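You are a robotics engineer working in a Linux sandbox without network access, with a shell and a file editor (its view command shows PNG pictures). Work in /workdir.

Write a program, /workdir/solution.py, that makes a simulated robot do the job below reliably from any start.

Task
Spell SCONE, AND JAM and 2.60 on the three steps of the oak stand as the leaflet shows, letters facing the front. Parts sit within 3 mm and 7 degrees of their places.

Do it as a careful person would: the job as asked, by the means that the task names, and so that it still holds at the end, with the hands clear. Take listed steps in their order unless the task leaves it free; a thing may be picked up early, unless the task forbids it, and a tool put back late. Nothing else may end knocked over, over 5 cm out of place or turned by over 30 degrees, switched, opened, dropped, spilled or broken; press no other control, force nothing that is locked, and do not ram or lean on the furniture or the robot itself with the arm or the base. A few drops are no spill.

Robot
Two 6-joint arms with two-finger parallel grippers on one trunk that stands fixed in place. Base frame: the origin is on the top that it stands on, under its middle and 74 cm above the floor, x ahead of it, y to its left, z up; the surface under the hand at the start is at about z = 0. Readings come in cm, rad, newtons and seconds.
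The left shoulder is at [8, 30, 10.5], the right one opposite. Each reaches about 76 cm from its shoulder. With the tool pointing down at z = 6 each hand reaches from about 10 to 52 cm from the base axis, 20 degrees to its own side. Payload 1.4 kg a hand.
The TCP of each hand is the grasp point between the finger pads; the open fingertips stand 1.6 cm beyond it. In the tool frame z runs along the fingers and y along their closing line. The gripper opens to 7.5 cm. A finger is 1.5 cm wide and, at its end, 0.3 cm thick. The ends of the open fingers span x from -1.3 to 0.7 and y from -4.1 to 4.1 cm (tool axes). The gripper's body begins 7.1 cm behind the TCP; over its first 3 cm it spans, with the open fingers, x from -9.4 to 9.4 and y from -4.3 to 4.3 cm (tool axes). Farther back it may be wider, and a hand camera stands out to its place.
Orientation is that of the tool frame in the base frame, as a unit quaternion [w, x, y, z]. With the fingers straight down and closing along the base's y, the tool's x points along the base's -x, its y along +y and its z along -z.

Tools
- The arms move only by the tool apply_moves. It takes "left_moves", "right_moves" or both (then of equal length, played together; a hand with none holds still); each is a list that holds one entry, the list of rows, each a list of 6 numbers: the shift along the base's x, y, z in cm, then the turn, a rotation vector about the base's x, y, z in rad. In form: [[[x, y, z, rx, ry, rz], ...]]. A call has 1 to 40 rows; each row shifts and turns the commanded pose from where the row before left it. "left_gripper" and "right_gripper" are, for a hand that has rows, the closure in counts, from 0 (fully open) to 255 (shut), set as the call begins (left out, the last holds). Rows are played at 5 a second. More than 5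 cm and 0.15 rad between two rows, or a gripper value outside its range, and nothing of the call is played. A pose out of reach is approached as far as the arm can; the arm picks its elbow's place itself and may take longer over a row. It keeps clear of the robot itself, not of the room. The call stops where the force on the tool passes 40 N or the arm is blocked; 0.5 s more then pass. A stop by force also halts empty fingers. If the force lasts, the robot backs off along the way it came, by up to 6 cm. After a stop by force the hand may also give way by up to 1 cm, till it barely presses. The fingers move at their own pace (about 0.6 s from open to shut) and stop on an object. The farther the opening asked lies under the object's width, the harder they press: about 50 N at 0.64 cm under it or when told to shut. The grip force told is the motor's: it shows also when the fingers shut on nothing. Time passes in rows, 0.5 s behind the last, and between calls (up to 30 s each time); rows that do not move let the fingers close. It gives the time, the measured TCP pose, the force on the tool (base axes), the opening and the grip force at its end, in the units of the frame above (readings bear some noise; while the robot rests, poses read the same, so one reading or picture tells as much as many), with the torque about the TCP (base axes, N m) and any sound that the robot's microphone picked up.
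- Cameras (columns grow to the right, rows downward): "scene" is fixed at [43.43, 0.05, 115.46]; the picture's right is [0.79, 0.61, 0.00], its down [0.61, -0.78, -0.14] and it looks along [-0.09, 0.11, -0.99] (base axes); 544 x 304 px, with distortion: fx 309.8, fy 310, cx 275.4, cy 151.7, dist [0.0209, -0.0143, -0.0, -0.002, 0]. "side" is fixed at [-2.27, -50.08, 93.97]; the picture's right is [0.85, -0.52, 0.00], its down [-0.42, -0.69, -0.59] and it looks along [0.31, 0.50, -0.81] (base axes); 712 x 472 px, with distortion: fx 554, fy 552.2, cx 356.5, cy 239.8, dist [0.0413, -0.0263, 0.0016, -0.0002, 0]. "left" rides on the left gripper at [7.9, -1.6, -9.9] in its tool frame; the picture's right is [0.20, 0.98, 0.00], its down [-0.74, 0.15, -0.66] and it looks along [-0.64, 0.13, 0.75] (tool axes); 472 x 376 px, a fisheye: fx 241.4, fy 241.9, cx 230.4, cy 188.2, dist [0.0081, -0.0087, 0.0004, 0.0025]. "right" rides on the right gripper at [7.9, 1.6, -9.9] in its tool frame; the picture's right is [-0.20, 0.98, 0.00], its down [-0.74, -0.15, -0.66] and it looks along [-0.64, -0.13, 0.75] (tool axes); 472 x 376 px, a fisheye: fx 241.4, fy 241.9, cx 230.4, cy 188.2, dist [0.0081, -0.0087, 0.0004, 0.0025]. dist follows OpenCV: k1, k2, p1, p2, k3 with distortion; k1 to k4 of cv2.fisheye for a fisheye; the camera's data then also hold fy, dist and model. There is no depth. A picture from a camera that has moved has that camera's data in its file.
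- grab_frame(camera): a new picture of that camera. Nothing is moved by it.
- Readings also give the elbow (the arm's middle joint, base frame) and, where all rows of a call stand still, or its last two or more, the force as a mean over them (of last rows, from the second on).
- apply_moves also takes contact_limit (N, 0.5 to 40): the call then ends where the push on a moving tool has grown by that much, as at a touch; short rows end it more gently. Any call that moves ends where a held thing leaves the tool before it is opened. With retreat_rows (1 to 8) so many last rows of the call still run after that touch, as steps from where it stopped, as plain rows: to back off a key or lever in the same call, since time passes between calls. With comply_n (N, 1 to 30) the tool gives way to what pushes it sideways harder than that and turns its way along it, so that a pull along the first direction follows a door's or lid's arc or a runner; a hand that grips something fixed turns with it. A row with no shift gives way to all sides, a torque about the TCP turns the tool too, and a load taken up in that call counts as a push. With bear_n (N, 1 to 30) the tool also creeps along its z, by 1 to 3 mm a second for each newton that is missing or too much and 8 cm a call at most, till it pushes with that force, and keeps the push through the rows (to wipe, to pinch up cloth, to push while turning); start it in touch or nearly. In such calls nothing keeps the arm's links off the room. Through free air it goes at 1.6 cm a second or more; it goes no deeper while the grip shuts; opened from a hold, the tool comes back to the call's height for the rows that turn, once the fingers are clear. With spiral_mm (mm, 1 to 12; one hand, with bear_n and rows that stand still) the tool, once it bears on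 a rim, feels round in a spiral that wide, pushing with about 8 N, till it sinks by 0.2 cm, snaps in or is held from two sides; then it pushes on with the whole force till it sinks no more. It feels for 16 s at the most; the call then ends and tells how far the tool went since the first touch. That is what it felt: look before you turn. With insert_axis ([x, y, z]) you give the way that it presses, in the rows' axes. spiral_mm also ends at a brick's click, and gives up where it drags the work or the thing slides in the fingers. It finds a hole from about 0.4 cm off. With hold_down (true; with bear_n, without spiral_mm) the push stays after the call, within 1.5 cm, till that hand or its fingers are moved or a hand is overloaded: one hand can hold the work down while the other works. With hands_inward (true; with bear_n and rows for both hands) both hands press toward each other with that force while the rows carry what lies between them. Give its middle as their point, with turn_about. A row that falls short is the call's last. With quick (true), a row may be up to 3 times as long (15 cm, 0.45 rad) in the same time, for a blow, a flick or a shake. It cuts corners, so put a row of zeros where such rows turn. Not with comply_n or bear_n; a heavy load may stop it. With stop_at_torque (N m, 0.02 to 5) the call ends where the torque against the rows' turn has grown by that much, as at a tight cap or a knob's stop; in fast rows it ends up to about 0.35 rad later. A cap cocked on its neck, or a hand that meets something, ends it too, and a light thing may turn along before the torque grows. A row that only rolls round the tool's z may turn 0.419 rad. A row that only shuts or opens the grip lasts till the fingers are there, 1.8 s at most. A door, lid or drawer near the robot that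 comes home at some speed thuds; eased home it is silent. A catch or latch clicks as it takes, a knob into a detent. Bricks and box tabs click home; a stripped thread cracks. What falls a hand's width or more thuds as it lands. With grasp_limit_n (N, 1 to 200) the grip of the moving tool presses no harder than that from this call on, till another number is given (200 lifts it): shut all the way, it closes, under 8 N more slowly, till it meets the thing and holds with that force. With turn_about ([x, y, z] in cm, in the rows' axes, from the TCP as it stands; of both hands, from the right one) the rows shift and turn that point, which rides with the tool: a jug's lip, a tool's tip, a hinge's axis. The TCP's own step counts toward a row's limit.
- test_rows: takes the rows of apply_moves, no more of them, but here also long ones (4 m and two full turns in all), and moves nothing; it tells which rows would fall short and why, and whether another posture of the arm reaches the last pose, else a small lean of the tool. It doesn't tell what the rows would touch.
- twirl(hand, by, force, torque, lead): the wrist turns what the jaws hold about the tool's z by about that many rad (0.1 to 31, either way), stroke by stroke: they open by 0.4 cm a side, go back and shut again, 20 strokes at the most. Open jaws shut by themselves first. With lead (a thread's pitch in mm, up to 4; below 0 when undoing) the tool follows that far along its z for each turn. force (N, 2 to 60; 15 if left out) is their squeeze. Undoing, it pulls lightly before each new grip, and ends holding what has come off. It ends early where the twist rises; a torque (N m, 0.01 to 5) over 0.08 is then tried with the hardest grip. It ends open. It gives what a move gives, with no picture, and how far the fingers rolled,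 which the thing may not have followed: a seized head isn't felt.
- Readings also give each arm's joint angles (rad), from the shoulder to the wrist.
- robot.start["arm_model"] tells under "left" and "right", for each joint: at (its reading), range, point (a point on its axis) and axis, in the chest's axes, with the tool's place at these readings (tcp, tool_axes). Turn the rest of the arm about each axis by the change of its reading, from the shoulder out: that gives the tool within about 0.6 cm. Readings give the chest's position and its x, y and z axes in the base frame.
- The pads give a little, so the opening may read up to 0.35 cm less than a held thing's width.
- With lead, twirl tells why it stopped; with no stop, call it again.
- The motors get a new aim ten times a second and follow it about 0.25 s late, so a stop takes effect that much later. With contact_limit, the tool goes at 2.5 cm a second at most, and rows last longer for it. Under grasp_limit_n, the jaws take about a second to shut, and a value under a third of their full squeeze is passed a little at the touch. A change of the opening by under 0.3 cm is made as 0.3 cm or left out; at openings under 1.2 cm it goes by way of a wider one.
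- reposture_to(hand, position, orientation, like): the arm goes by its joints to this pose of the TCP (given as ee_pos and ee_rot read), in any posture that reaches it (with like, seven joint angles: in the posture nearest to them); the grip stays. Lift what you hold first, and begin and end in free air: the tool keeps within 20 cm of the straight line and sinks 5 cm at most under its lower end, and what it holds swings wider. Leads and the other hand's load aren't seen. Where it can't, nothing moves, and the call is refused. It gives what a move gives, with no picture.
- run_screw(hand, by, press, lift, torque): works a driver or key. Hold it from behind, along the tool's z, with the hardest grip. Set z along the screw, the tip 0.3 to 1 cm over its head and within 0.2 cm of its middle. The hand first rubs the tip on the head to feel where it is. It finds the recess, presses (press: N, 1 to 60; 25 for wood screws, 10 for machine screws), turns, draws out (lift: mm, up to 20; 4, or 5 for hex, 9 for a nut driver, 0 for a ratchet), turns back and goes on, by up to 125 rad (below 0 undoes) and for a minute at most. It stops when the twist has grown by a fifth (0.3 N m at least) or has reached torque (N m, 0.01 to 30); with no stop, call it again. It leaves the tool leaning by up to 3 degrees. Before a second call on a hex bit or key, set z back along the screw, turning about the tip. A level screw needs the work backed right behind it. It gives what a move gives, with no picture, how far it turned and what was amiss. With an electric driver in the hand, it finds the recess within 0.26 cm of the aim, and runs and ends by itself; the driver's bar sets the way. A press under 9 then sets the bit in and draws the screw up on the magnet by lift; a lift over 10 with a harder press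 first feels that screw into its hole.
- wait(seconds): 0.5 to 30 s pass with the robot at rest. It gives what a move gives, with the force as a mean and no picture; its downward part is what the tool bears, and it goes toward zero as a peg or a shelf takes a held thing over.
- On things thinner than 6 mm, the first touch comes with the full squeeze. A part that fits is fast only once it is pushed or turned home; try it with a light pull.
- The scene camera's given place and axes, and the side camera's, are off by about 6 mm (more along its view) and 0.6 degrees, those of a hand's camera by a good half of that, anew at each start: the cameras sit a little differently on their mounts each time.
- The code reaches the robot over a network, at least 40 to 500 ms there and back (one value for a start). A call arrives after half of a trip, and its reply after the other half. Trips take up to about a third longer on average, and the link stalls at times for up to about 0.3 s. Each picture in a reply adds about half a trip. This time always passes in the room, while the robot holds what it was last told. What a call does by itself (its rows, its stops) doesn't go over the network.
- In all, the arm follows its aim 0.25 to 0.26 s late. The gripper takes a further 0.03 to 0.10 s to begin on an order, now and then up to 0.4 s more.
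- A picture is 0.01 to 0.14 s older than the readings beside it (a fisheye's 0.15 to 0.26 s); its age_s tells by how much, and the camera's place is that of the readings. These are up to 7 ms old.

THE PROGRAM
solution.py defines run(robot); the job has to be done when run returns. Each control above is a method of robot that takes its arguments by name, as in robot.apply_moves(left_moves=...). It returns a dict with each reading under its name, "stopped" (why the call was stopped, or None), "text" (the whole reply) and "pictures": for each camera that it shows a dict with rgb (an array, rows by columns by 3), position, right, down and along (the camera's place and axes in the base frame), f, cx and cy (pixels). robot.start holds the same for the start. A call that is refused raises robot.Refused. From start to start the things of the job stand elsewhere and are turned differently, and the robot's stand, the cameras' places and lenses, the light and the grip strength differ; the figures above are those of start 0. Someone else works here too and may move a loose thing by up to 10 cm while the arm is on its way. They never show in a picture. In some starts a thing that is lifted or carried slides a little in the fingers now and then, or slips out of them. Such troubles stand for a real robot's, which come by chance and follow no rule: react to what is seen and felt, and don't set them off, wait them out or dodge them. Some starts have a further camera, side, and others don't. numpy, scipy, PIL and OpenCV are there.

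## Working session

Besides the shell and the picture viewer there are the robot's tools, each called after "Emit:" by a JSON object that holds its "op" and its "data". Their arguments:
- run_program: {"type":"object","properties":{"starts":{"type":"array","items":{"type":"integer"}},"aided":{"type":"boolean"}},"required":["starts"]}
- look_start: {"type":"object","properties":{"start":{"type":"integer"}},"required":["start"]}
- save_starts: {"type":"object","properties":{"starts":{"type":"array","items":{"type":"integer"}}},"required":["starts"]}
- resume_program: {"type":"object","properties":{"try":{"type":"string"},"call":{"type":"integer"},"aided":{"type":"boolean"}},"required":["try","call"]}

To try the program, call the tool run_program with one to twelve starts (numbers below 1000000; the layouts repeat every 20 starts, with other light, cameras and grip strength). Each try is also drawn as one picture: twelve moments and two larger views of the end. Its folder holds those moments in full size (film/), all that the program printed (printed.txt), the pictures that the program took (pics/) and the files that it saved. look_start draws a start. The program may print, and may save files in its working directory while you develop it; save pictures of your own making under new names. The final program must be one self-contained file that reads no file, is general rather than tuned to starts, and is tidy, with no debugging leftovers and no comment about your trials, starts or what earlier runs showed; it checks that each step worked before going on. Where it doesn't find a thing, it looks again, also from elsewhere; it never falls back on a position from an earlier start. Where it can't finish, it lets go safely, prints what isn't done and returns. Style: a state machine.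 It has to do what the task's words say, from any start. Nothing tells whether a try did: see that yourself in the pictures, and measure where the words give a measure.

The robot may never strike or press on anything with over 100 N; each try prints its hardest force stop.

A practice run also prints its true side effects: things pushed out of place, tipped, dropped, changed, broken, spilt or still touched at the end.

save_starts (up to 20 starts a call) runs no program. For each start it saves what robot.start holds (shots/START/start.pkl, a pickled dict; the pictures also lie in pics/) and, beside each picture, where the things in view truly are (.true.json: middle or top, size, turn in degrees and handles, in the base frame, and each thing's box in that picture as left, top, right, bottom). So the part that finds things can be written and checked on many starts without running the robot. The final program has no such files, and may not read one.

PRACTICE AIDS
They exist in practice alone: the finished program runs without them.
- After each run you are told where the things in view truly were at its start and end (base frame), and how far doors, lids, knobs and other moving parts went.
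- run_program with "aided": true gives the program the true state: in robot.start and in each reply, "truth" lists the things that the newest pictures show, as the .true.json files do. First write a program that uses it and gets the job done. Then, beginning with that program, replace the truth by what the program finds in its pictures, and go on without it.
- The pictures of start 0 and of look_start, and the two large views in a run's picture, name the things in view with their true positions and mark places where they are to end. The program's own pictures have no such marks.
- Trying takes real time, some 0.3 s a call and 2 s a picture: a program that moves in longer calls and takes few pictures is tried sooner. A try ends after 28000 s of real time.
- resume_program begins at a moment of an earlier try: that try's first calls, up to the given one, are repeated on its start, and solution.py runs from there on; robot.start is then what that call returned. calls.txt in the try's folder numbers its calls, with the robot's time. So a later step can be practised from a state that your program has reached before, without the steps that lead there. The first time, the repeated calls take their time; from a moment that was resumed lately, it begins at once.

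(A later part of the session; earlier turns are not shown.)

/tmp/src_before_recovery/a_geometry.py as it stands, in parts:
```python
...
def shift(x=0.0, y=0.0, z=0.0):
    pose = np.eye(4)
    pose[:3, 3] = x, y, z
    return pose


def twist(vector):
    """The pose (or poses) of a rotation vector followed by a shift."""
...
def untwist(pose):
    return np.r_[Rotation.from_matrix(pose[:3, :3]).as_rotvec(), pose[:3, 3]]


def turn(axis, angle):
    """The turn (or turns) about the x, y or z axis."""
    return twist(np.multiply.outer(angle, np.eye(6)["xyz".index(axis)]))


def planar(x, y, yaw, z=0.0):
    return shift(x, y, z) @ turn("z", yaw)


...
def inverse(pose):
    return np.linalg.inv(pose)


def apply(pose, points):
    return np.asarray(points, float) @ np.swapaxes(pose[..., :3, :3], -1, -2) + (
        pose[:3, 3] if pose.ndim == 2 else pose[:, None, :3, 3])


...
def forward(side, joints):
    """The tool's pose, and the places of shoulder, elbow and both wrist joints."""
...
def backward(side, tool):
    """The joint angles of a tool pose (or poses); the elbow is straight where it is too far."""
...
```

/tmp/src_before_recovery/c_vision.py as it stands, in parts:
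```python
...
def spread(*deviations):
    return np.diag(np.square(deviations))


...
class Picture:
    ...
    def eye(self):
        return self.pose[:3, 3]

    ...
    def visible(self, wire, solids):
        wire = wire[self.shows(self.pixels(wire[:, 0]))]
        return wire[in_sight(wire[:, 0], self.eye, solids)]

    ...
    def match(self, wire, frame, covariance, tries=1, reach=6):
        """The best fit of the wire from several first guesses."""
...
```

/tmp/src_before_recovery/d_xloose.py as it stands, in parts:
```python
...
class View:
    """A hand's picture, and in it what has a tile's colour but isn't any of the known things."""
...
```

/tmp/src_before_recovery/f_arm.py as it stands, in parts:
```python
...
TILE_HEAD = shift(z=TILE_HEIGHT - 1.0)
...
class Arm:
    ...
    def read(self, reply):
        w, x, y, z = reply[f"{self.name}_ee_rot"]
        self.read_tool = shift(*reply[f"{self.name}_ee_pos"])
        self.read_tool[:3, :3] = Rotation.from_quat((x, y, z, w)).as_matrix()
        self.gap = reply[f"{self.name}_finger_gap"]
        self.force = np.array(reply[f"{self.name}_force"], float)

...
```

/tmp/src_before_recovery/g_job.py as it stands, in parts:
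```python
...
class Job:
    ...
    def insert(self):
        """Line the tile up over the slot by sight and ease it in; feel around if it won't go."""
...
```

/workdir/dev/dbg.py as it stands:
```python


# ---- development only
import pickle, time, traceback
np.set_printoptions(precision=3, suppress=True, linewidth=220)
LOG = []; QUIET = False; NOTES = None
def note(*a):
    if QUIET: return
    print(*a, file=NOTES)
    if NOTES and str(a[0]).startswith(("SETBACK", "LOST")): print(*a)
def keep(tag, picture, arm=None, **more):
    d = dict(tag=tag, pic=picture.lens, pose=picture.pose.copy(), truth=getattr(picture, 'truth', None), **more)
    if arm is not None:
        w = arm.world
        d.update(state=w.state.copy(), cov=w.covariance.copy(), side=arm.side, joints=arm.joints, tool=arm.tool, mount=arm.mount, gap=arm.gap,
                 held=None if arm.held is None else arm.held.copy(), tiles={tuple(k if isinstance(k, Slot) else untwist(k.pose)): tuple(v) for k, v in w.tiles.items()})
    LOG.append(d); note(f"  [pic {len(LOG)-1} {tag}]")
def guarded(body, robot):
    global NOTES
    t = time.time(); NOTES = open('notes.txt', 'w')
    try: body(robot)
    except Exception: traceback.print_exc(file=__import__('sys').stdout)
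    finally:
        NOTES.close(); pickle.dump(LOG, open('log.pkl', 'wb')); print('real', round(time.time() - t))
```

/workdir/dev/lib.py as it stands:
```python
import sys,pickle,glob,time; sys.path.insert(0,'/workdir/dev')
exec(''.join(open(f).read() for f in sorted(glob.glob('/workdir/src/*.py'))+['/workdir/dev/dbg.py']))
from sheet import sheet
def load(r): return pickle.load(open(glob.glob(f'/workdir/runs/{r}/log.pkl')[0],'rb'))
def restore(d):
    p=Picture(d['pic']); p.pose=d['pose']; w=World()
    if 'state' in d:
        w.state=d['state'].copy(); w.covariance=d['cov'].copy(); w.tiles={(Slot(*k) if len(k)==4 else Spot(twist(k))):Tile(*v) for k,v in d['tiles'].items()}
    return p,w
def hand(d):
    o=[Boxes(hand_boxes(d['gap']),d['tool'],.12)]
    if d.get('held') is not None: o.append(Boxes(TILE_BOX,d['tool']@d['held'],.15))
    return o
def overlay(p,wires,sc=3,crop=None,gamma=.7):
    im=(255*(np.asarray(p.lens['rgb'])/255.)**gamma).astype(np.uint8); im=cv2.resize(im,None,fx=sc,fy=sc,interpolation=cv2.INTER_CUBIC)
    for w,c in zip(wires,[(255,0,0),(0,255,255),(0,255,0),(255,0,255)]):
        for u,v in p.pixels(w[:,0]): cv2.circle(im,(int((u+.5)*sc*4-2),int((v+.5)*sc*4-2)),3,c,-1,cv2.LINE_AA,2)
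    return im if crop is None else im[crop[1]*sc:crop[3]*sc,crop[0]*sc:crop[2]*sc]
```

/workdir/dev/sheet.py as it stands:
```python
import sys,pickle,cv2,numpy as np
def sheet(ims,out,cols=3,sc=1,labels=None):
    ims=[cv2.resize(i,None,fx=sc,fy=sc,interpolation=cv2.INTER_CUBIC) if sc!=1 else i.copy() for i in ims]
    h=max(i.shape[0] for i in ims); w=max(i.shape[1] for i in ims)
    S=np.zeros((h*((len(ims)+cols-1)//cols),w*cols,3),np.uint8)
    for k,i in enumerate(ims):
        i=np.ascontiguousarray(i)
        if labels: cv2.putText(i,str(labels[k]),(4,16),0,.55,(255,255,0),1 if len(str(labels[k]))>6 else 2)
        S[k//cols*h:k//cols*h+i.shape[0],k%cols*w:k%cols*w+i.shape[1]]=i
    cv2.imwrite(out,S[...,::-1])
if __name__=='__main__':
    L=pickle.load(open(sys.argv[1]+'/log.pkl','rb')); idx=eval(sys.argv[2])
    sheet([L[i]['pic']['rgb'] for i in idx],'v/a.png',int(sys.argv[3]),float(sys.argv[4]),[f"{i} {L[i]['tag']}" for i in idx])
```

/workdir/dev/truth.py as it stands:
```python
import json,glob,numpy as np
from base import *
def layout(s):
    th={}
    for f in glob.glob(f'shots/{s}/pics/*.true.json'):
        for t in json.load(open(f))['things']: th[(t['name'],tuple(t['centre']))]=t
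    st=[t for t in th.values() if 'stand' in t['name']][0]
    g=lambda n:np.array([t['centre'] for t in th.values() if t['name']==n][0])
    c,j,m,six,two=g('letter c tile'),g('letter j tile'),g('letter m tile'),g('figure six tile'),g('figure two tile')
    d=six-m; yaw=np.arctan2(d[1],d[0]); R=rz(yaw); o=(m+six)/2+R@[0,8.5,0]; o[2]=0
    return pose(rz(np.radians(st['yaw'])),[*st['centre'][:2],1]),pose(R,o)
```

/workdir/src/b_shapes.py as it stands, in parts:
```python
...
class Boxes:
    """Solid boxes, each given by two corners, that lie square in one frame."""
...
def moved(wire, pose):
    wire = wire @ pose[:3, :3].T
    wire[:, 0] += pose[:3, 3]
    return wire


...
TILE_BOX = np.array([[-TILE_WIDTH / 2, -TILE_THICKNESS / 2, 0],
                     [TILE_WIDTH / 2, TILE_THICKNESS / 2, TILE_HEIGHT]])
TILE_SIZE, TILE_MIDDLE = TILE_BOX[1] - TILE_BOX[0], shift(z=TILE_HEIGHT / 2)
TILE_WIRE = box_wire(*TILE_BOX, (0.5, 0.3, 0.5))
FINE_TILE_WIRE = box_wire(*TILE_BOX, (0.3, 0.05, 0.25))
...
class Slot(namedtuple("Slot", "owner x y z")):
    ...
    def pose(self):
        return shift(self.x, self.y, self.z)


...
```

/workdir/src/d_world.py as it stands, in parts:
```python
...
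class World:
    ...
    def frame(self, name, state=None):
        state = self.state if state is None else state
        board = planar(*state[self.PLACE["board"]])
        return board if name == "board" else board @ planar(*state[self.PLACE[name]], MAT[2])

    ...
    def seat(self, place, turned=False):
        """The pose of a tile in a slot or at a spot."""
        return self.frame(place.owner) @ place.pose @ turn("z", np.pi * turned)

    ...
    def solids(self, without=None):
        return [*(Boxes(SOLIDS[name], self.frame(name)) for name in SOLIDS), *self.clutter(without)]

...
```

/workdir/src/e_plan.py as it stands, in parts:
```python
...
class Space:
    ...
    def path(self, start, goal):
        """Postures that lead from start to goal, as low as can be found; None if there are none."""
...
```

View /workdir/v/a.png

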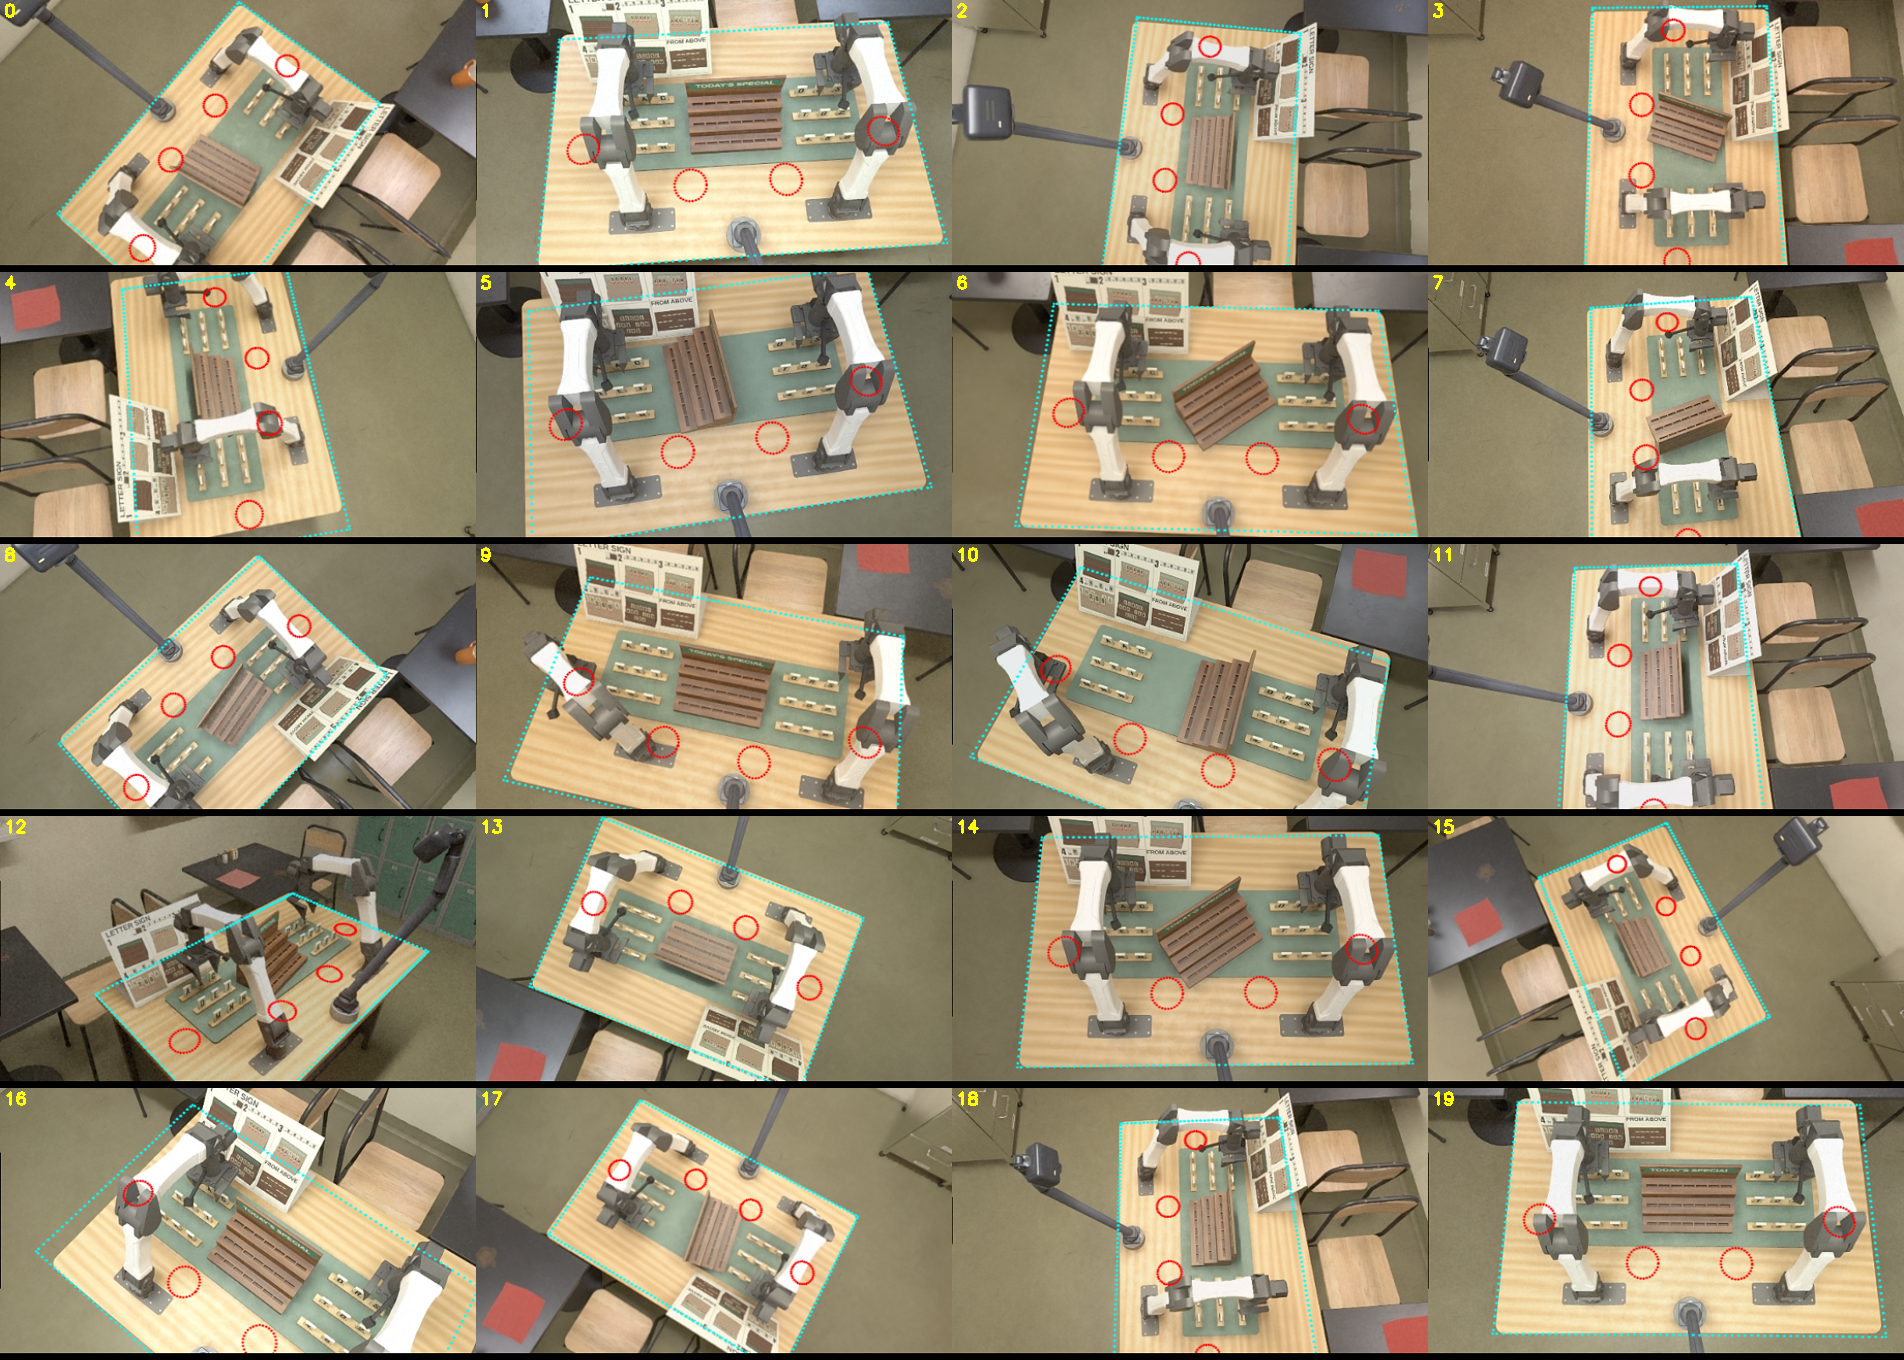

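```bash
cd /workdir && cat > dev/t_held.py <<'EOF'
import sys; sys.path.insert(0,'dev')
from lib import *
from truth import layout
def held_cases():
  for r in sorted(glob.glob('runs/01[123]_start*')):
    s=int(r.split('start')[1]); L=load(r[5:]); S,B=layout(s)
    for i,d in enumerate(L):
        if d.get('held') is None or d['tag'] not in('board','stand') or not d['truth']: continue
        p,w=restore(d); F=B
        if d['tag']=='stand':
            st=[t for t in d['truth'] if 'stand' in t['name']]
            F=planar(*st[0]['centre'][:2],np.radians(st[0]['yaw']),1) if st else S
        X=w.frame(d['tag'])@inverse(F); est=d['tool']@d['held']@TILE_MIDDLE
        ts=[t for t in d['truth'] if 'tile' in t['name']]
        if not ts: continue
        t=min(ts,key=lambda t:np.linalg.norm(apply(X,t['centre'])-est[:3,3]))
        e=apply(inverse(est)@X,t['centre'])
        yield r[5:],i,d,e,t['tilt']-np.degrees(np.arccos(est[2,2])),L
if __name__=='__main__':
  E=[]
  for r,i,d,e,dt,L in held_cases():
    E.append(e)
    if (np.abs(e).max()>.28 or abs(dt)>4) and d['gap']>.5: print(r[4:],i,d['tag'][0],e.round(2),'%.0f'%dt,end=' | ')
  E=np.array(E); print('\n',len(E),np.median(E,0),np.percentile(np.abs(E),[68,90],axis=0))
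EOF
python3 dev/t_held.py; grep -h -B1 SETBACK runs/01[123]*/notes.txt | cut -c1-220 | grep -v '^--' | head -40
```

```text
   lean 0.04363323129985824
SETBACK no free path
  > 22 rows t=173.1 gap=0.0 F=[1.3 0.  0.4]  stopped in row 6 (left hand): the held thing left the tool; the commanded pose is now the measured one [37.908 21.331 18.471]
SETBACK the hand was stopped on its way: stopped in row 6 (left hand): the held thing left the tool; the commanded pose is now the measured one
  > 20 rows t=243.1 gap=0.0 F=[-1.2  2.1 -0.4]  stopped in row 17 (left hand): the held thing left the tool; the commanded pose is now the measured one [33.065  2.71  16.216]
SETBACK the hand was stopped on its way: stopped in row 17 (left hand): the held thing left the tool; the commanded pose is now the measured one
  > 18 rows t=465.4 gap=0.8 F=[-0.2 -0.9  5.6]   [28.99   3.74   8.656]
SETBACK the tile won't go into its slot
  > 25 rows t=354.6 gap=0.0 F=[ 1.  -0.2  0.4]  stopped in row 15 (left hand): the held thing left the tool; the commanded pose is now the measured one [18.1   16.064 14.602]
SETBACK the hand was stopped on its way: stopped in row 15 (left hand): the held thing left the tool; the commanded pose is now the measured one
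  [pic 75 stand]
SETBACK the stand isn't where it was
  [pic 13 stand]
SETBACK the stand isn't where it was
  > 32 rows t=134.7 gap=0.0 F=[-1.4 -0.1 -1.3]  stopped in row 5 (right hand): the held thing left the tool; the commanded pose is now the measured one [ 44.086 -22.889  13.048]
SETBACK the hand was stopped on its way: stopped in row 5 (right hand): the held thing left the tool; the commanded pose is now the measured one
  > 32 rows t=146.2 gap=2.31 F=[-2.5 -3.5 -2.7] {'right_gripper': 176} stopped in row 19 (right hand): the arm was blocked (upper arm on something outside); the commanded pose is now the measured one [46.226  4.3   19.08
SETBACK the hand was stopped on its way: stopped in row 19 (right hand): the arm was blocked (upper arm on something outside); the commanded pose is now the measured one
  > 9 rows t=193.3 gap=0.0 F=[-0.5 -0.7 -0.6]  stopped in row 7 (left hand): the held thing left the tool; the commanded pose is now the measured one [46.159 34.175  9.405]
SETBACK the hand was stopped: stopped in row 7 (left hand): the held thing left the tool; the commanded pose is now the measured one
  > 14 rows t=301.0 gap=2.26 F=[-0.7  0.9  5.6]  stopped in row 13 (left hand): the force on the tool passed its limit at 53 N (the readings are from after the stop); the commanded pose is now the measured one [26.001 23
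SETBACK the hand was stopped: stopped in row 13 (left hand): the force on the tool passed its limit at 53 N (the readings are from after the stop); the commanded pose is now the measured one
  > 12 rows t=577.6 gap=0.79 F=[-0.8 -2.2 14.6]  stopped in row 11 (right hand): the force on the tool passed its limit at 44 N (the readings are from after the stop); the commanded pose is now the measured one [27.153  
SETBACK the hand was stopped: stopped in row 11 (right hand): the force on the tool passed its limit at 44 N (the readings are from after the stop); the commanded pose is now the measured oneTraceback (most recent call last):
  File "/workdir/dev/t_held.py", line 21, in <module>
    for r,i,d,e,dt,L in held_cases():
                        ~~~~~~~~~~^^
  File "/workdir/dev/t_held.py", line 8, in held_cases
    if d.get('held') is None or d['tag'] not in('board','stand') or not d['truth']: continue
                                                                        ~^^^^^^^^^
KeyError: 'truth'
```

```bash
cd /workdir && sed -i "s/not d\['truth'\]/not d.get('truth')/" dev/t_held.py && python3 dev/t_held.py; grep -B12 "isn't where" runs/012*/notes.txt | cut -c1-200 | grep -v "^--" | sed 's/runs.012_//; s/notes.txt//' | tail -26
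```

```text
start21 75 s [0.21 0.02 0.05] 4 | start21 76 s [ 0.63 -0.02  0.64] 28 | start21 77 s [-0.05  0.04  0.29] 1 | start21 81 s [-0.31  0.03  0.02] 1 | start21 84 s [ 0.3  -0.07  0.08] -1 | start26 75 s [-1.59  0.1  -1.96] -3 | start27 44 s [-0.3  -0.01 -0.03] 1 | start28 56 s [0.38 0.01 0.38] -0 | start28 61 s [0.21 0.   0.4 ] -0 | start28 67 s [0.27 0.06 0.31] 1 | start29 57 b [-0.11 -0.05  0.3 ] -0 | start31 11 s [ 0.05  0.08 -0.95] 0 | start40 33 b [-0.29 -2.84 -4.31] -12 | start52 74 s [ 0.29  0.12 -0.09] -0 | 
 520 [ 0.002  0.005 -0.01 ] [[0.081 0.047 0.061]
 [0.151 0.078 0.137]]
start30/-   board n=1209 share=0.31 blur=19.2 [-0.006 -0.027 -0.071  0.577 -0.37  -1.367]
start30/-  [pic 4 board]
start30/:survey: the board isn't where it was
start31/-left mount 0.73 [-0.    -0.001  0.001 -0.01  -0.165  0.001]
start31/-right mount 0.76 [ 0.    -0.003 -0.     0.035 -0.343  0.13 ]
start31/-STATE locate
start31/-coarse 0.6852417910415316 0.6483227618158738
start31/-STATE survey
start31/-   path 2
start31/-  > 10 rows t=5.9 gap=2.27 F=[ 0.1 -0.5  0.2] {'left_gripper': 176}  [26.66 29.4  21.09]
start31/-   board n=1070 share=0.35 blur=24.0 [-0.017 -0.037 -0.064  1.067 -1.533  0.292]
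start31/-  [pic 0 board]
start31/:survey: the board isn't where it was
start31/-   MISS [0.019 0.249 0.551] (0, 0)
start31/-   eased 0.07
start31/-   eased 0.055
start31/-  > 10 rows t=53.5 gap=0.77 F=[-0.7 -1.2 -1.1]   [38.072 13.259 16.848]
start31/-   DOWN [ 0.065 -0.149 -0.602] [-0.7 -1.2 -1.1]
start31/-STATE release
start31/-   eased 0.04
start31/-  > 4 rows t=55.0 gap=0.77 F=[-0.3 -0.1 -0.2]   [38.1   13.315 16.494]
start31/-   SEAT [ 0.078 -0.163 -0.962] [-0.3 -0.1 -0.2]
start31/-   eased 0.025
start31/-  > 13 rows t=58.4 gap=1.36 F=[0.6 0.3 0.2] {'right_gripper': 207}  [36.347 11.833 19.517]
start31/-  [pic 13 stand]
start31/:SETBACK the stand isn't where it was
```

```bash
cd /workdir && cat > dev/v_held.py <<'EOF'
import sys; sys.path.insert(0,'dev')
from lib import *
ims=[];lab=[]
for r,idx in eval(sys.argv[1]):
    L=load(r)
    for i in idx:
        d=L[i]; p,w=restore(d); v=View(p,w,hand(d)[:1]); crop=(160,40,310,250)
        ws=[] if d['held'] is None else [p.visible(moved(TILE_WIRE,d['tool']@d['held']),[Boxes(TILE_BOX,d['tool']@d['held'])])]
        ims.append(overlay(p,ws,2,crop)); p.lens=dict(p.lens,rgb=np.repeat(((v.likeness+1)*127)[...,None],3,2).astype(np.uint8)); ims.append(overlay(p,ws,2,crop,1)); lab+=[f'{r[9:]}/{i}','']
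sheet(ims,'v/a.png',6,1,lab)
EOF
python3 dev/v_held.py "[('012_start31',[10,11,12]),('012_start21',[75,76,81]),('012_start26',[75]),('012_start28',[56,61])]"; grep -A3 "pic 11 \|pic 12 " runs/012_start31/notes.txt | cut -c1-170; grep -A2 "pic 7[56] " runs/012_start21/notes.txt runs/012_start26/notes.txt | cut -c27-190
```

```text
  [pic 11 stand]
   tile n=88 near=28 far=55 [ 0.001 -0.001  0.002  0.024  0.053 -0.018] [ 0.002  0.017 -0.001  0.178  0.035 -0.792] SHIFTED
STATE insert
   eased 0.08
--
  [pic 12 stand]
   tile n=100 near=62 far=62 [-0.002  0.003 -0.    -0.002  0.023 -0.007] [-0.002  0.002 -0.    -0.015  0.025 -0.015] 
   MISS [0.019 0.249 0.551] (0, 0)
   eased 0.07
:  [pic 75 stand]
-   tile n=85 near=27 far=43 [ 0.    -0.002  0.002  0.026  0.033  0.012] [ 0.001 -0.128  0.001  0.066  0.006  0.152] SHIFTED
-   MISS [0.431 0.138 0.834] (0.2, 0)

:  [pic 76 stand]
-   tile n=56 near=8 far=22 [-0.    -0.    -0.    -0.001  0.001  0.005] [ 0.002 -0.474  0.    -0.028  0.004  0.337] SHIFTED
-   MISS [ 0.965 -0.106  0.242] (-0.2, 0)

:  [pic 75 stand]
-SETBACK the stand isn't where it was
:  [pic 76 left]
-  [pic 77 right]
-  [pic 78 scene]
```

View /workdir/v/a.png

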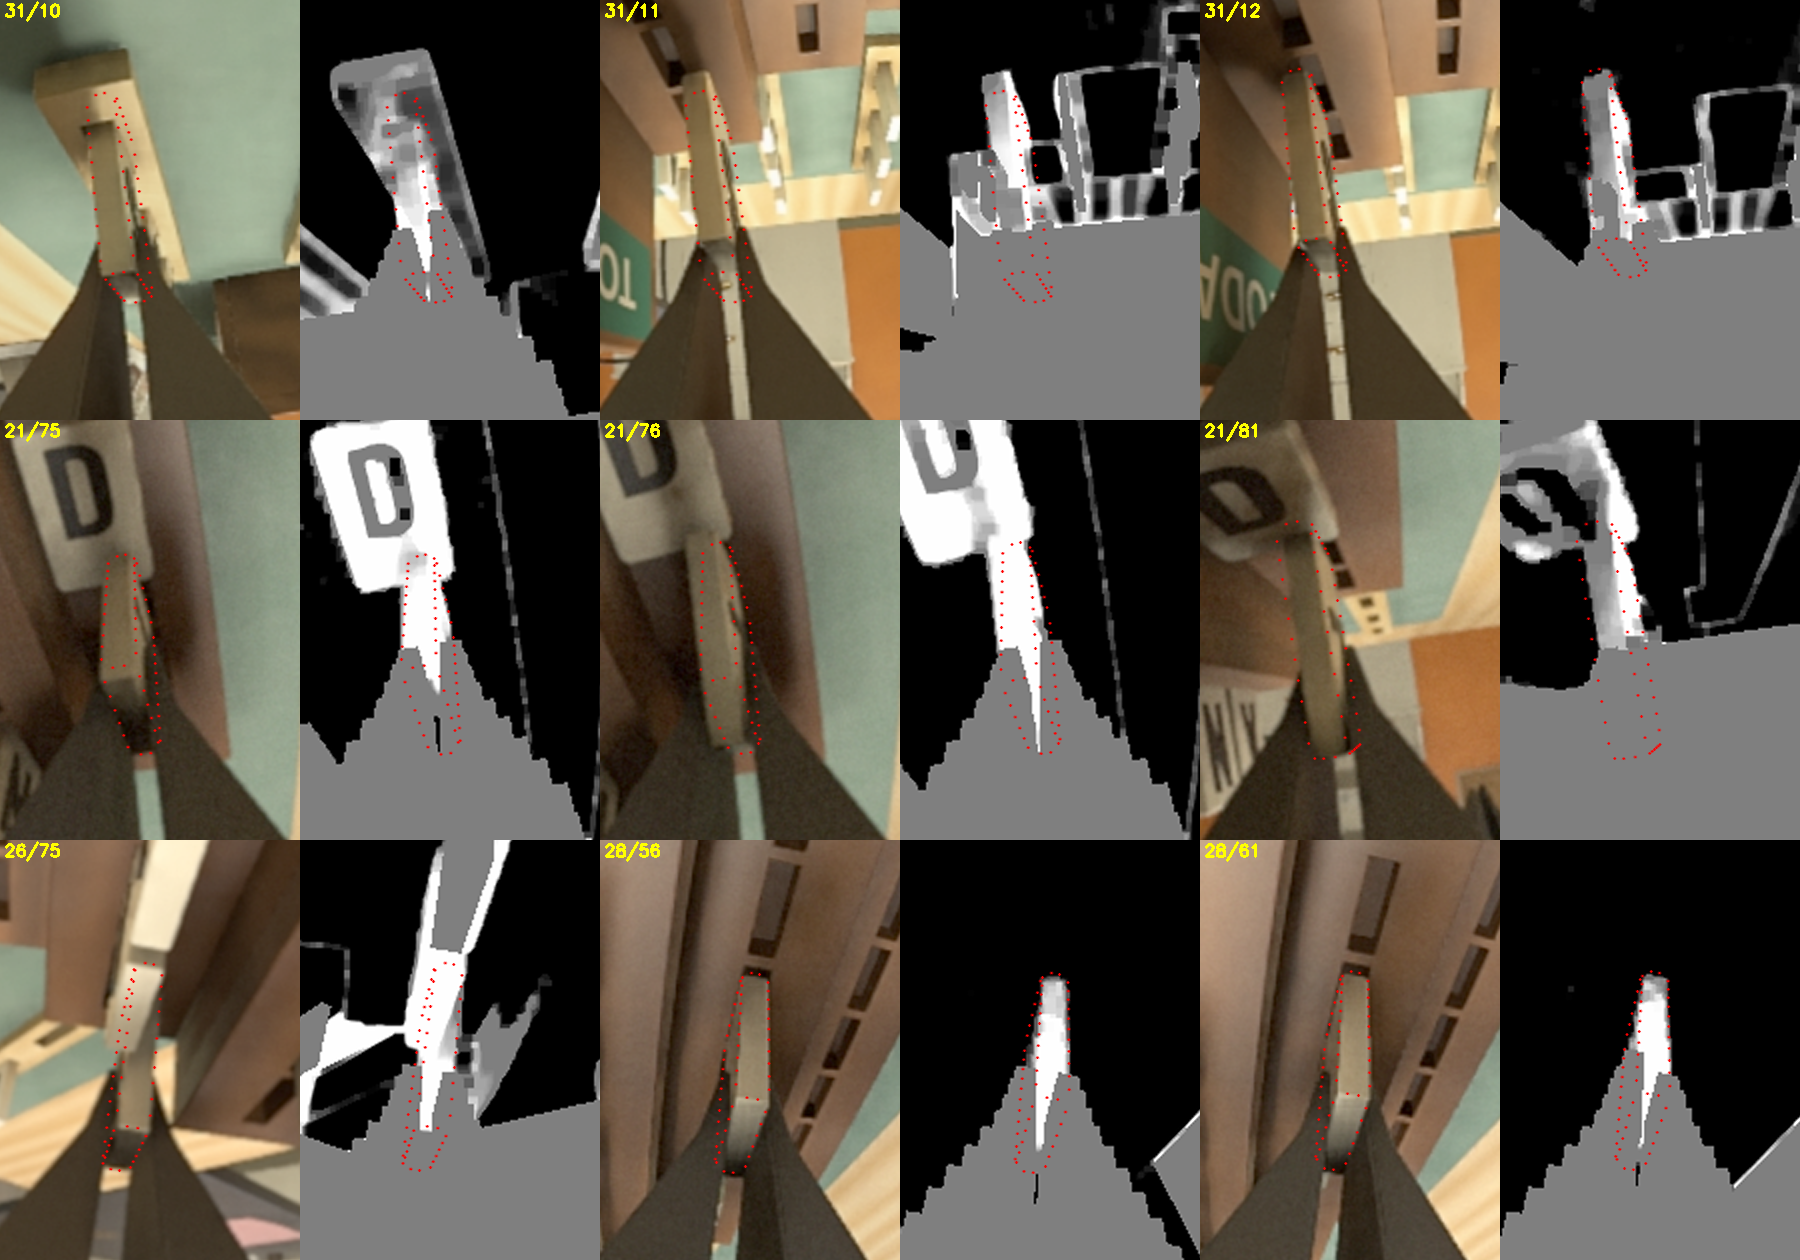

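```bash
cd /workdir && grep -A26 "pic 54 " runs/012_start28/notes.txt | grep -v "  > \|path\|STATE\|share\|eased" | cut -c1-150; grep -h SHIFTED runs/012_start2[0348]/notes.txt runs/012_start2[79]/notes.txt | cut -c1-150; python3 - <<'EOF'
import re,glob,numpy as np
a=[];b=[];c=[]
for f in glob.glob('runs/012*/notes.txt'):
    st=None
    for l in open(f):
        if l.startswith('STATE'): st=l.split()[1]
        m=re.match(r'   tile n=(\d+) near=(-?\d+) far=(-?\d+)',l)
        if m: {'release':a,'take':b}.get(st,c).append(list(map(int,m.groups())))
for n,v in (('release',a),('take',b),('held',c)):
    v=np.array(v); print(n,len(v),'n',np.percentile(v[:,0],[0,5,50]),'share',np.percentile(v[:,1]/(v[:,0]+10),[0,2,5,10,25,50]).round(2),'far-near',np.percentile(v[:,2]-v[:,1],[50,75,90,95,98,100]))
EOF
```

```text
  [pic 54 board]
   held [ 0.     0.    -0.     0.112 -0.    -0.085]
   lean 0.0
  [pic 55 stand]
   tile n=86 near=59 far=70 [ 0.001 -0.007  0.004 -0.036  0.069 -0.01 ] [ 0.004 -0.011  0.    -0.295  0.006 -0.425] SHIFTED
  [pic 56 stand]
   tile n=84 near=61 far=62 [ 0.001 -0.002  0.    -0.006 -0.    -0.009] [ 0.001 -0.009  0.    -0.093 -0.019 -0.11 ] 
   MISS [0.018 0.073 0.315] (0, 0)
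   DOWN [-0.006 -0.008 -0.601] [ 1.4 -0.7  0.1]
   SEAT [-0.08  -0.054 -1.022] [ 0.8  0.  -0.2]
  [pic 57 stand]
   tile n=94 near=68 far=74 [ 0.    -0.     0.01  -0.017 -0.015 -0.01 ] [-0.003  0.03   0.001 -0.28  -0.077 -0.322] 
   tile n=91 near=59 far=66 [-0.     0.001  0.004 -0.004  0.056  0.011] [ 0.019  0.034  0.017 -0.363  0.188 -0.284] SHIFTED
   tile n=93 near=64 far=72 [-0.001  0.005  0.009  0.058 -0.006  0.011] [ 0.012  0.097  0.027  0.241 -0.055  0.301] SHIFTED
   tile n=92 near=65 far=73 [ 0.003  0.002  0.003 -0.022  0.055  0.023] [ 0.025  0.049  0.014 -0.38   0.195 -0.281] SHIFTED
   tile n=95 near=55 far=67 [-0.001 -0.002 -0.013 -0.097 -0.043  0.036] [ 0.016 -0.015 -0.041  0.124 -0.085  0.161] SHIFTED
   tile n=98 near=58 far=71 [ 0.024 -0.002 -0.002 -0.009  0.053 -0.013] [ 0.033 -0.004 -0.005 -0.134  0.087 -0.437] SHIFTED
   tile n=82 near=59 far=71 [ 0.002 -0.001  0.006 -0.022  0.044 -0.008] [ 0.054 -0.015  0.005  0.16   0.108 -0.143] SHIFTED
   tile n=105 near=85 far=93 [-0.002 -0.     0.009 -0.031 -0.068 -0.027] [ 0.002 -0.058  0.002  0.181 -0.058 -0.419] SHIFTED
   tile n=85 near=62 far=73 [-0.008 -0.001  0.009 -0.042 -0.042 -0.009] [ 0.073 -0.016 -0.007  0.037  0.061 -0.11 ] SHIFTED
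   tile n=83 near=62 far=74 [-0.007  0.001  0.008 -0.011  0.002 -0.01 ] [ 0.079 -0.003 -0.003  0.062  0.096 -0.098] SHIFTED
   tile n=82 near=53 far=68 [-0.004  0.002  0.009 -0.04  -0.089 -0.014] [-0.109 -0.011 -0.026  0.112 -0.191 -0.223] SHIFTED
   tile n=84 near=60 far=68 [-0.001 -0.     0.006 -0.025  0.021 -0.003] [ 0.074  0.001  0.002 -0.049  0.083  0.036] SHIFTED
   tile n=97 near=66 far=74 [-0.004  0.001 -0.009 -0.044  0.01   0.012] [ 0.022  0.002 -0.033 -0.035  0.043  0.023] SHIFTED
   tile n=93 near=52 far=59 [-0.003  0.001  0.006 -0.034 -0.023  0.011] [ 0.028  0.013  0.016 -0.214 -0.124 -0.116] SHIFTED
   tile n=93 near=58 far=67 [-0.002  0.004  0.007  0.047 -0.043 -0.011] [-0.011  0.043  0.007 -0.275 -0.12  -0.266] SHIFTED
   tile n=93 near=61 far=74 [-0.004  0.003 -0.003  0.006 -0.069  0.012] [-0.015  0.058 -0.008 -0.401 -0.136 -0.333] SHIFTED
   tile n=86 near=59 far=70 [ 0.001 -0.007  0.004 -0.036  0.069 -0.01 ] [ 0.004 -0.011  0.    -0.295  0.006 -0.425] SHIFTED
   tile n=86 near=60 far=69 [ 0.005 -0.     0.001 -0.033  0.054 -0.017] [ 0.006 -0.003 -0.001 -0.274  0.004 -0.406] SHIFTED
   tile n=94 near=61 far=70 [ 0.008  0.002  0.004  0.052  0.031 -0.009] [-0.012  0.055  0.02  -0.316 -0.086 -0.439] SHIFTED
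   tile n=85 near=63 far=70 [ 0.001 -0.005  0.002 -0.052  0.03   0.015] [ 0.001 -0.006 -0.    -0.285 -0.014 -0.363] SHIFTED
   tile n=95 near=71 far=78 [-0.002  0.002  0.009  0.076 -0.025 -0.026] [-0.006  0.044 -0.002 -0.229 -0.087 -0.379] SHIFTED
   tile n=84 near=52 far=64 [ 0.     0.007  0.002 -0.001 -0.003  0.021] [ 0.001  0.055  0.003  0.127 -0.008 -0.133] SHIFTED
   tile n=96 near=51 far=60 [ 0.006 -0.003 -0.008  0.024  0.054 -0.019] [ 0.006  0.015 -0.009 -0.436  0.126 -0.411] SHIFTED
   tile n=91 near=55 far=71 [ 0.    -0.001 -0.001 -0.021  0.041 -0.005] [ 0.012  0.003  0.007 -0.374  0.194 -0.235] SHIFTED
   tile n=96 near=54 far=64 [-0.002  0.001  0.003 -0.025 -0.023  0.008] [ 0.007  0.012 -0.045 -0.17   0.065 -0.112] SHIFTED
   tile n=97 near=64 far=73 [ 0.018  0.002  0.008 -0.     0.027 -0.018] [ 0.035 -0.012  0.006  0.179  0.065 -0.24 ] SHIFTED
   tile n=99 near=72 far=80 [ 0.017  0.002  0.005  0.017  0.002 -0.014] [ 0.035 -0.006  0.024  0.083  0.028 -0.122] SHIFTED
   tile n=85 near=63 far=70 [-0.004 -0.     0.009 -0.015 -0.024 -0.007] [ 0.075 -0.013 -0.009  0.05   0.073 -0.116] SHIFTED
release 119 n [51. 77. 93.] share [0.37 0.47 0.51 0.54 0.58 0.63] far-near [ 4.    7.    9.   11.   12.64 16.  ]
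take 126 n [89.   94.25 97.  ] share [0.37 0.42 0.44 0.48 0.53 0.59] far-near [ 3.  4.  6.  8. 11. 25.]
held 305 n [38. 57. 84.] share [0.12 0.35 0.43 0.52 0.58 0.62] far-near [ 1.    3.    5.    6.    8.92 27.  ]
```

```bash
cd /workdir && cat > dev/t_mt.py <<'EOF'
import sys; sys.path.insert(0,'dev')
from lib import *
import lib,re; lib.QUIET=True
IN_SLOT, ASKEW = spread(0.01, 0.005, 0.01, 0.07, 0.07, 0.04), spread(0.05, 0.06, 0.02, 0.25, 0.25, 0.8)
HN,HF=spread(0.004, 0.008, 0.005, 0.05, 0.03, 0.05),spread(0.005, 0.1, 0.005, 0.1, 0.03, 0.5)
def mt(p,w,d,pose,dn,df,without,th):
    W=FINE_TILE_WIRE.copy(); W[:,0,1]*=th/.84
    wire=p.visible(moved(W,pose),[Boxes(TILE_BOX,pose,-.14),*w.solids(without),hand(d)[0]])
    a=p.match(wire,pose@TILE_HEAD,dn,2,3); b=p.match(wire,pose@TILE_HEAD,df,20,5); return a.share,b.support/max(a.support,1),*b.twist[[1,3,5]]
rel=[];hel=[]
for r in ['012_start%d'%s for s in (20,23,24,27,28,29,30)]:
    L=load(r); st=None
    for l in open(f'runs/{r}/notes.txt'):
        if l.startswith('STATE'): st=l.split()[1]
        m=re.match(r'  \[pic (\d+)',l)
        if m and st=='release': rel.append(L[int(m[1])])
        if m and st=='carry': hel.append(L[int(m[1])])
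P=lambda n,v:print(n,'share',np.percentile(v[:,0],[0,5,50,95,100]).round(2),'ratio',np.percentile(v[:,1],[0,5,50,95,100]).round(2),'far',np.median(v[:,2:],0).round(2),np.std(v[:,2:],0).round(2),flush=True)
if sys.argv[1]=='h':
  for th,X in [(.84,np.eye(4)),(.8,np.eye(4)),(.76,np.eye(4)),(.8,shift(z=.25)),(.8,shift(z=.5)),(.8,shift(z=1)),(.8,shift(.3)),(.8,TILE_HEAD@turn('y',.08)@inverse(TILE_HEAD))]:
    P(f'held {th} {untwist(X)[[1,3,5]]}',np.array([mt(*restore(d),d,d['tool']@d['held']@X,HN,HF,None,th) for d in hel[::2]]))
else:
  for th,X in [(.84,np.eye(4)),(.8,np.eye(4)),(.8,shift(z=.5)),(.8,shift(z=1.4)),(.8,shift(z=-.5)),(.8,shift(z=-1.4)),(.8,turn('y',.15)),(.8,turn('x',.15)),(.8,shift(y=1.5))]:
    o=[]
    for d in rel[::2]:
        p,w=restore(d); s=list(w.tiles)[-1]; o.append(mt(p,w,d,w.seat(s)@X,IN_SLOT,ASKEW,s,th))
    P(f'seat {th} {untwist(X)}',np.array(o))
EOF
export OMP_NUM_THREADS=1 OPENBLAS_NUM_THREADS=1; python3 dev/t_mt.py h > /tmp/o0 2>&1 & python3 dev/t_mt.py s > /tmp/o1 2>&1; wait; cat /tmp/o0 /tmp/o1
```

```text
Traceback (most recent call last):
  File "/workdir/dev/t_mt.py", line 21, in <module>
    P(f'held {th} {untwist(X)[[1,3,5]]}',np.array([mt(*restore(d),d,d['tool']@d['held']@X,HN,HF,None,th) for d in hel[::2]]))
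                                                                    ~^^^^^^^^
KeyError: 'tool'
seat 0.84 [0. 0. 0. 0. 0. 0.] share [0.46 0.49 0.63 0.71 0.75] ratio [1.   1.01 1.07 1.19 1.3 ] far [ 0.02 -0.04 -0.03] [0.06 0.22 0.38]
seat 0.8 [0. 0. 0. 0. 0. 0.] share [0.48 0.54 0.64 0.75 0.8 ] ratio [0.99 1.01 1.06 1.2  1.31] far [ 0.01 -0.03  0.04] [0.05 0.22 0.38]
seat 0.8 [0.  0.  0.  0.  0.  0.5] share [0.31 0.34 0.47 0.58 0.61] ratio [1.13 1.17 1.37 2.01 2.45] far [ 0.01 -0.03 -0.42] [0.05 0.23 0.38]
seat 0.8 [0.  0.  0.  0.  0.  1.4] share [0.2  0.3  0.37 0.49 0.53] ratio [1.2  1.34 1.62 2.21 3.02] far [ 0.03 -0.04 -1.25] [0.06 0.31 0.5 ]
seat 0.8 [ 0.   0.   0.   0.   0.  -0.5] share [0.3  0.33 0.41 0.61 0.66] ratio [1.17 1.21 1.59 2.09 2.14] far [ 0.01 -0.02  0.52] [0.04 0.19 0.36]
seat 0.8 [ 0.   0.   0.   0.   0.  -1.4] share [0.17 0.2  0.32 0.45 0.46] ratio [1.19 1.39 1.94 3.26 4.31] far [ 0.01 -0.05  1.35] [0.05 0.16 0.33]
seat 0.8 [0.   0.15 0.   0.   0.   0.  ] share [0.21 0.26 0.36 0.5  0.58] ratio [1.19 1.29 1.7  2.55 3.25] far [-0.13 -0.4   0.03] [0.07 0.25 0.61]
seat 0.8 [0.15 0.   0.   0.   0.   0.  ] share [0.06 0.12 0.19 0.35 0.52] ratio [1.1  1.35 2.59 5.93 9.91] far [ 0.01 -0.02 -0.1 ] [0.05 0.18 0.66]
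seat 0.8 [0.  0.  0.  0.  1.5 0. ] share [0.   0.01 0.06 0.28 0.43] ratio [ 1.09  1.47  4.51 23.63 35.99] far [ 0.   -0.   -0.24] [0.03 0.15 1.06]
```

```bash
cd /workdir && sed -i "s/if m and st=='carry':/if m and st=='carry' and 'tool' in L[int(m[1])]:/" dev/t_mt.py; export OMP_NUM_THREADS=1 OPENBLAS_NUM_THREADS=1; python3 dev/t_mt.py h; cat > /tmp/p.py <<'EOF'
import sys; sys.path.insert(0,'dev')
from lib import *
from truth import layout
L=load('013_start40'); S,B=layout(40)
txt=open('runs/013_start40/notes.txt').read().split('\n'); i=[k for k,l in enumerate(txt) if 'upper arm' in l][0]; print('\n'.join(l[:260] for l in txt[i-7:i+3]))
EOF
python3 /tmp/p.py; grep -n "blocked" runs/013_start40/calls.txt | cut -c1-600; ls runs/013_start40 | head
```

```text
held 0.84 [0. 0. 0.] share [0.47 0.52 0.64 0.68 0.69] ratio [0.99 1.   1.02 1.07 1.14] far [-0.   -0.03 -0.  ] [0.01 0.08 0.1 ]
held 0.8 [0. 0. 0.] share [0.52 0.58 0.64 0.74 0.77] ratio [0.98 0.99 1.01 1.03 1.12] far [-0.   -0.03  0.01] [0.01 0.07 0.08]
held 0.76 [0. 0. 0.] share [0.48 0.58 0.64 0.73 0.74] ratio [0.99 0.99 1.02 1.1  1.18] far [-0.    0.01  0.05] [0.02 0.05 0.08]
held 0.8 [0.   0.   0.25] share [0.4  0.49 0.6  0.69 0.75] ratio [1.02 1.03 1.07 1.23 1.55] far [-0.   -0.04 -0.22] [0.02 0.07 0.09]
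held 0.8 [0.  0.  0.5] share [0.29 0.35 0.43 0.52 0.59] ratio [1.24 1.3  1.53 1.9  2.07] far [-0.   -0.04 -0.45] [0.02 0.07 0.09]
held 0.8 [0. 0. 1.] share [0.2  0.27 0.38 0.46 0.49] ratio [1.14 1.35 1.7  2.12 2.9 ] far [-0.   -0.03 -0.91] [0.03 0.08 0.12]
held 0.8 [0.  0.3 0. ] share [0.24 0.29 0.51 0.67 0.7 ] ratio [1.01 1.04 1.17 2.11 2.51] far [ 0.02 -0.13  0.12] [0.03 0.09 0.2 ]
held 0.8 [ 0.08  -0.368  0.015] share [0.32 0.38 0.49 0.57 0.59] ratio [1.09 1.19 1.33 1.69 1.82] far [-0.08 -0.03  0.  ] [0.02 0.07 0.09]
  > 9 rows t=129.7 gap=0.78 F=[-0.5 -0.3  0. ]   [ 44.078 -23.493  10.022]
   lean 0.08726646259971647
   path 282
  > 32 rows t=134.7 gap=0.0 F=[-1.4 -0.1 -1.3]  stopped in row 5 (right hand): the held thing left the tool; the commanded pose is now the measured one [ 44.086 -22.889  13.048]
SETBACK the hand was stopped on its way: stopped in row 5 (right hand): the held thing left the tool; the commanded pose is now the measured one
===== N cost 2.08 side -1 grip [50] ('board', -22.8, -8.5, np.float64(1.0)) False -> ('stand', 3.8, 4.7, 8.799999999999999) False
   path 354
  > 32 rows t=146.2 gap=2.31 F=[-2.5 -3.5 -2.7] {'right_gripper': 176} stopped in row 19 (right hand): the arm was blocked (upper arm on something outside); the commanded pose is now the measured one [46.226  4.3   19.084]
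SETBACK the hand was stopped on its way: stopped in row 19 (right hand): the arm was blocked (upper arm on something outside); the commanded pose is now the measured one
   eased 0.095
calls.txt
film
film.png
log.pkl
notes.txt
pics
printed.txt
solution.py
```

```bash
cd /workdir && grep -n "146\.[0-9]" runs/013_start40/calls.txt | cut -c1-700; head -c 600 runs/013_start40/calls.txt; ls runs/013_start40/film runs/013_start40/pics | head -30; cat > /tmp/p.py <<'EOF'
import sys; sys.path.insert(0,'dev')
from lib import *
L=load('013_start40'); txt=open('runs/013_start40/notes.txt').read().split('\n'); i=[k for k,l in enumerate(txt) if 'upper arm' in l][0]
k=int([l for l in txt[:i] if '[pic' in l][-1].split()[1]); p,w=restore(L[k]); S=w.frame('stand')
print(apply(S,[(x,y,19.6) for x in(-14.5,14.5) for y in (7.3,8.3)])); print('\n'.join(l[:200] for l in txt[i+1:i+8]))
EOF
python3 /tmp/p.py
```

```text
61:61 146.2 s apply_moves
1 0.3 s grab_frame
2 5.1 s apply_moves
3 5.3 s grab_frame
4 8.3 s apply_moves
5 8.5 s grab_frame
6 11.9 s apply_moves
7 14.2 s apply_moves
8 14.4 s grab_frame
9 17.3 s apply_moves
10 17.5 s grab_frame
11 19.2 s apply_moves
12 19.4 s grab_frame
13 22.5 s apply_moves
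14 28.3 s apply_moves
15 28.5 s grab_frame
16 32.4 s apply_moves
17 33.9 s apply_moves
18 34.0 s grab_frame
19 36.8 s apply_moves
20 47.0 s apply_moves
21 48.5 s apply_moves
22 49.6 s apply_moves
23 51.4 s apply_moves
24 51.6 s grab_frame
25 57.3 s apply_moves
26 57.5 s grab_frame
27 60.9 s apply_moves
28 61.1 s grab_frame
29 66.3 sruns/013_start40/film:
00_0s.png
01_17s.png
02_34s.png
03_80s.png
04_108s.png
05_146s.png
06_176s.png
07_223s.png
08_283s.png
09_356s.png
10_423s.png
11_523s.png

runs/013_start40/pics:
000_left.json
000_left.png
000_right.json
000_right.png
000_scene.json
000_scene.png
000_side.json
000_side.png
001_scene.json
001_scene.png
003_left.json
003_left.png
006_left.json
006_left.png
010_right.json
[[ 49.407 -10.298  20.6  ]
 [ 49.529 -11.291  20.6  ]
 [ 20.622 -13.82   20.6  ]
 [ 20.743 -14.812  20.6  ]]
SETBACK the hand was stopped on its way: stopped in row 19 (right hand): the arm was blocked (upper arm on something outside); the commanded pose is now the measured one
   eased 0.095
  > 8 rows t=148.5 gap=2.31 F=[-1.1 -1.4 -0.1]   [46.214  4.327 23.173]
===== E cost 2.36 side 1 grip [50] ('board', -29.0, 0.0, np.float64(1.0)) False -> ('stand', 7.6, 4.7, 8.799999999999999) False
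   path 0
  > 26 rows t=154.7 gap=2.31 F=[-0.1 -0.7  0.6]   [ 19.077 -52.612  21.715]
   path 0
```

View /workdir/start0/pics/000_side.png

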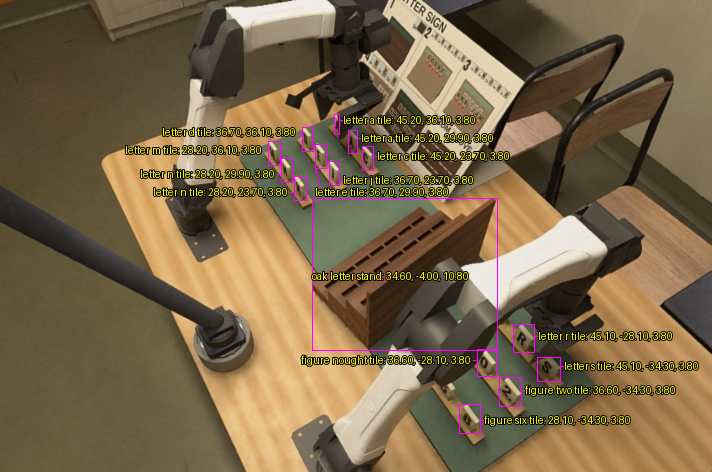

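```bash
cd /workdir && cat > /tmp/p.py <<'EOF'
import sys; sys.path.insert(0,'dev')
from lib import *
ims=[]
for s,cam,crop in ((0,'side',(140,0,440,270)),(12,'scene',(180,0,480,270))):
    st=pickle.load(open(f'shots/{s}/start.pkl','rb')); p=Picture(st['pictures'][cam]); ws=[[],[]]
    for n,side in (('left',1),('right',-1)):
        w,x,y,z=st[n+'_ee_rot']; T=shift(*st[n+'_ee_pos']); T[:3,:3]=Rotation.from_quat((x,y,z,w)).as_matrix(); ch=forward(side,backward(side,T))[1]
        ring=np.array([np.cos(a)*p.pose[:3,0]+np.sin(a)*p.pose[:3,1] for a in np.arange(0,6.28,.12)])
        for c in np.linspace(ch[0],ch[1],4): ws[0]+=list(c+5*ring)
        for c in [*np.linspace(ch[1],ch[2],4),ch[3]]: ws[1]+=list(c+3.4*ring)
    ims.append(overlay(p,[np.array(w)[:,None] for w in ws],3,crop,1))
sheet(ims,'v/a.png',2,1,['',''])
EOF
python3 /tmp/p.py
```

```text
(no output)
```

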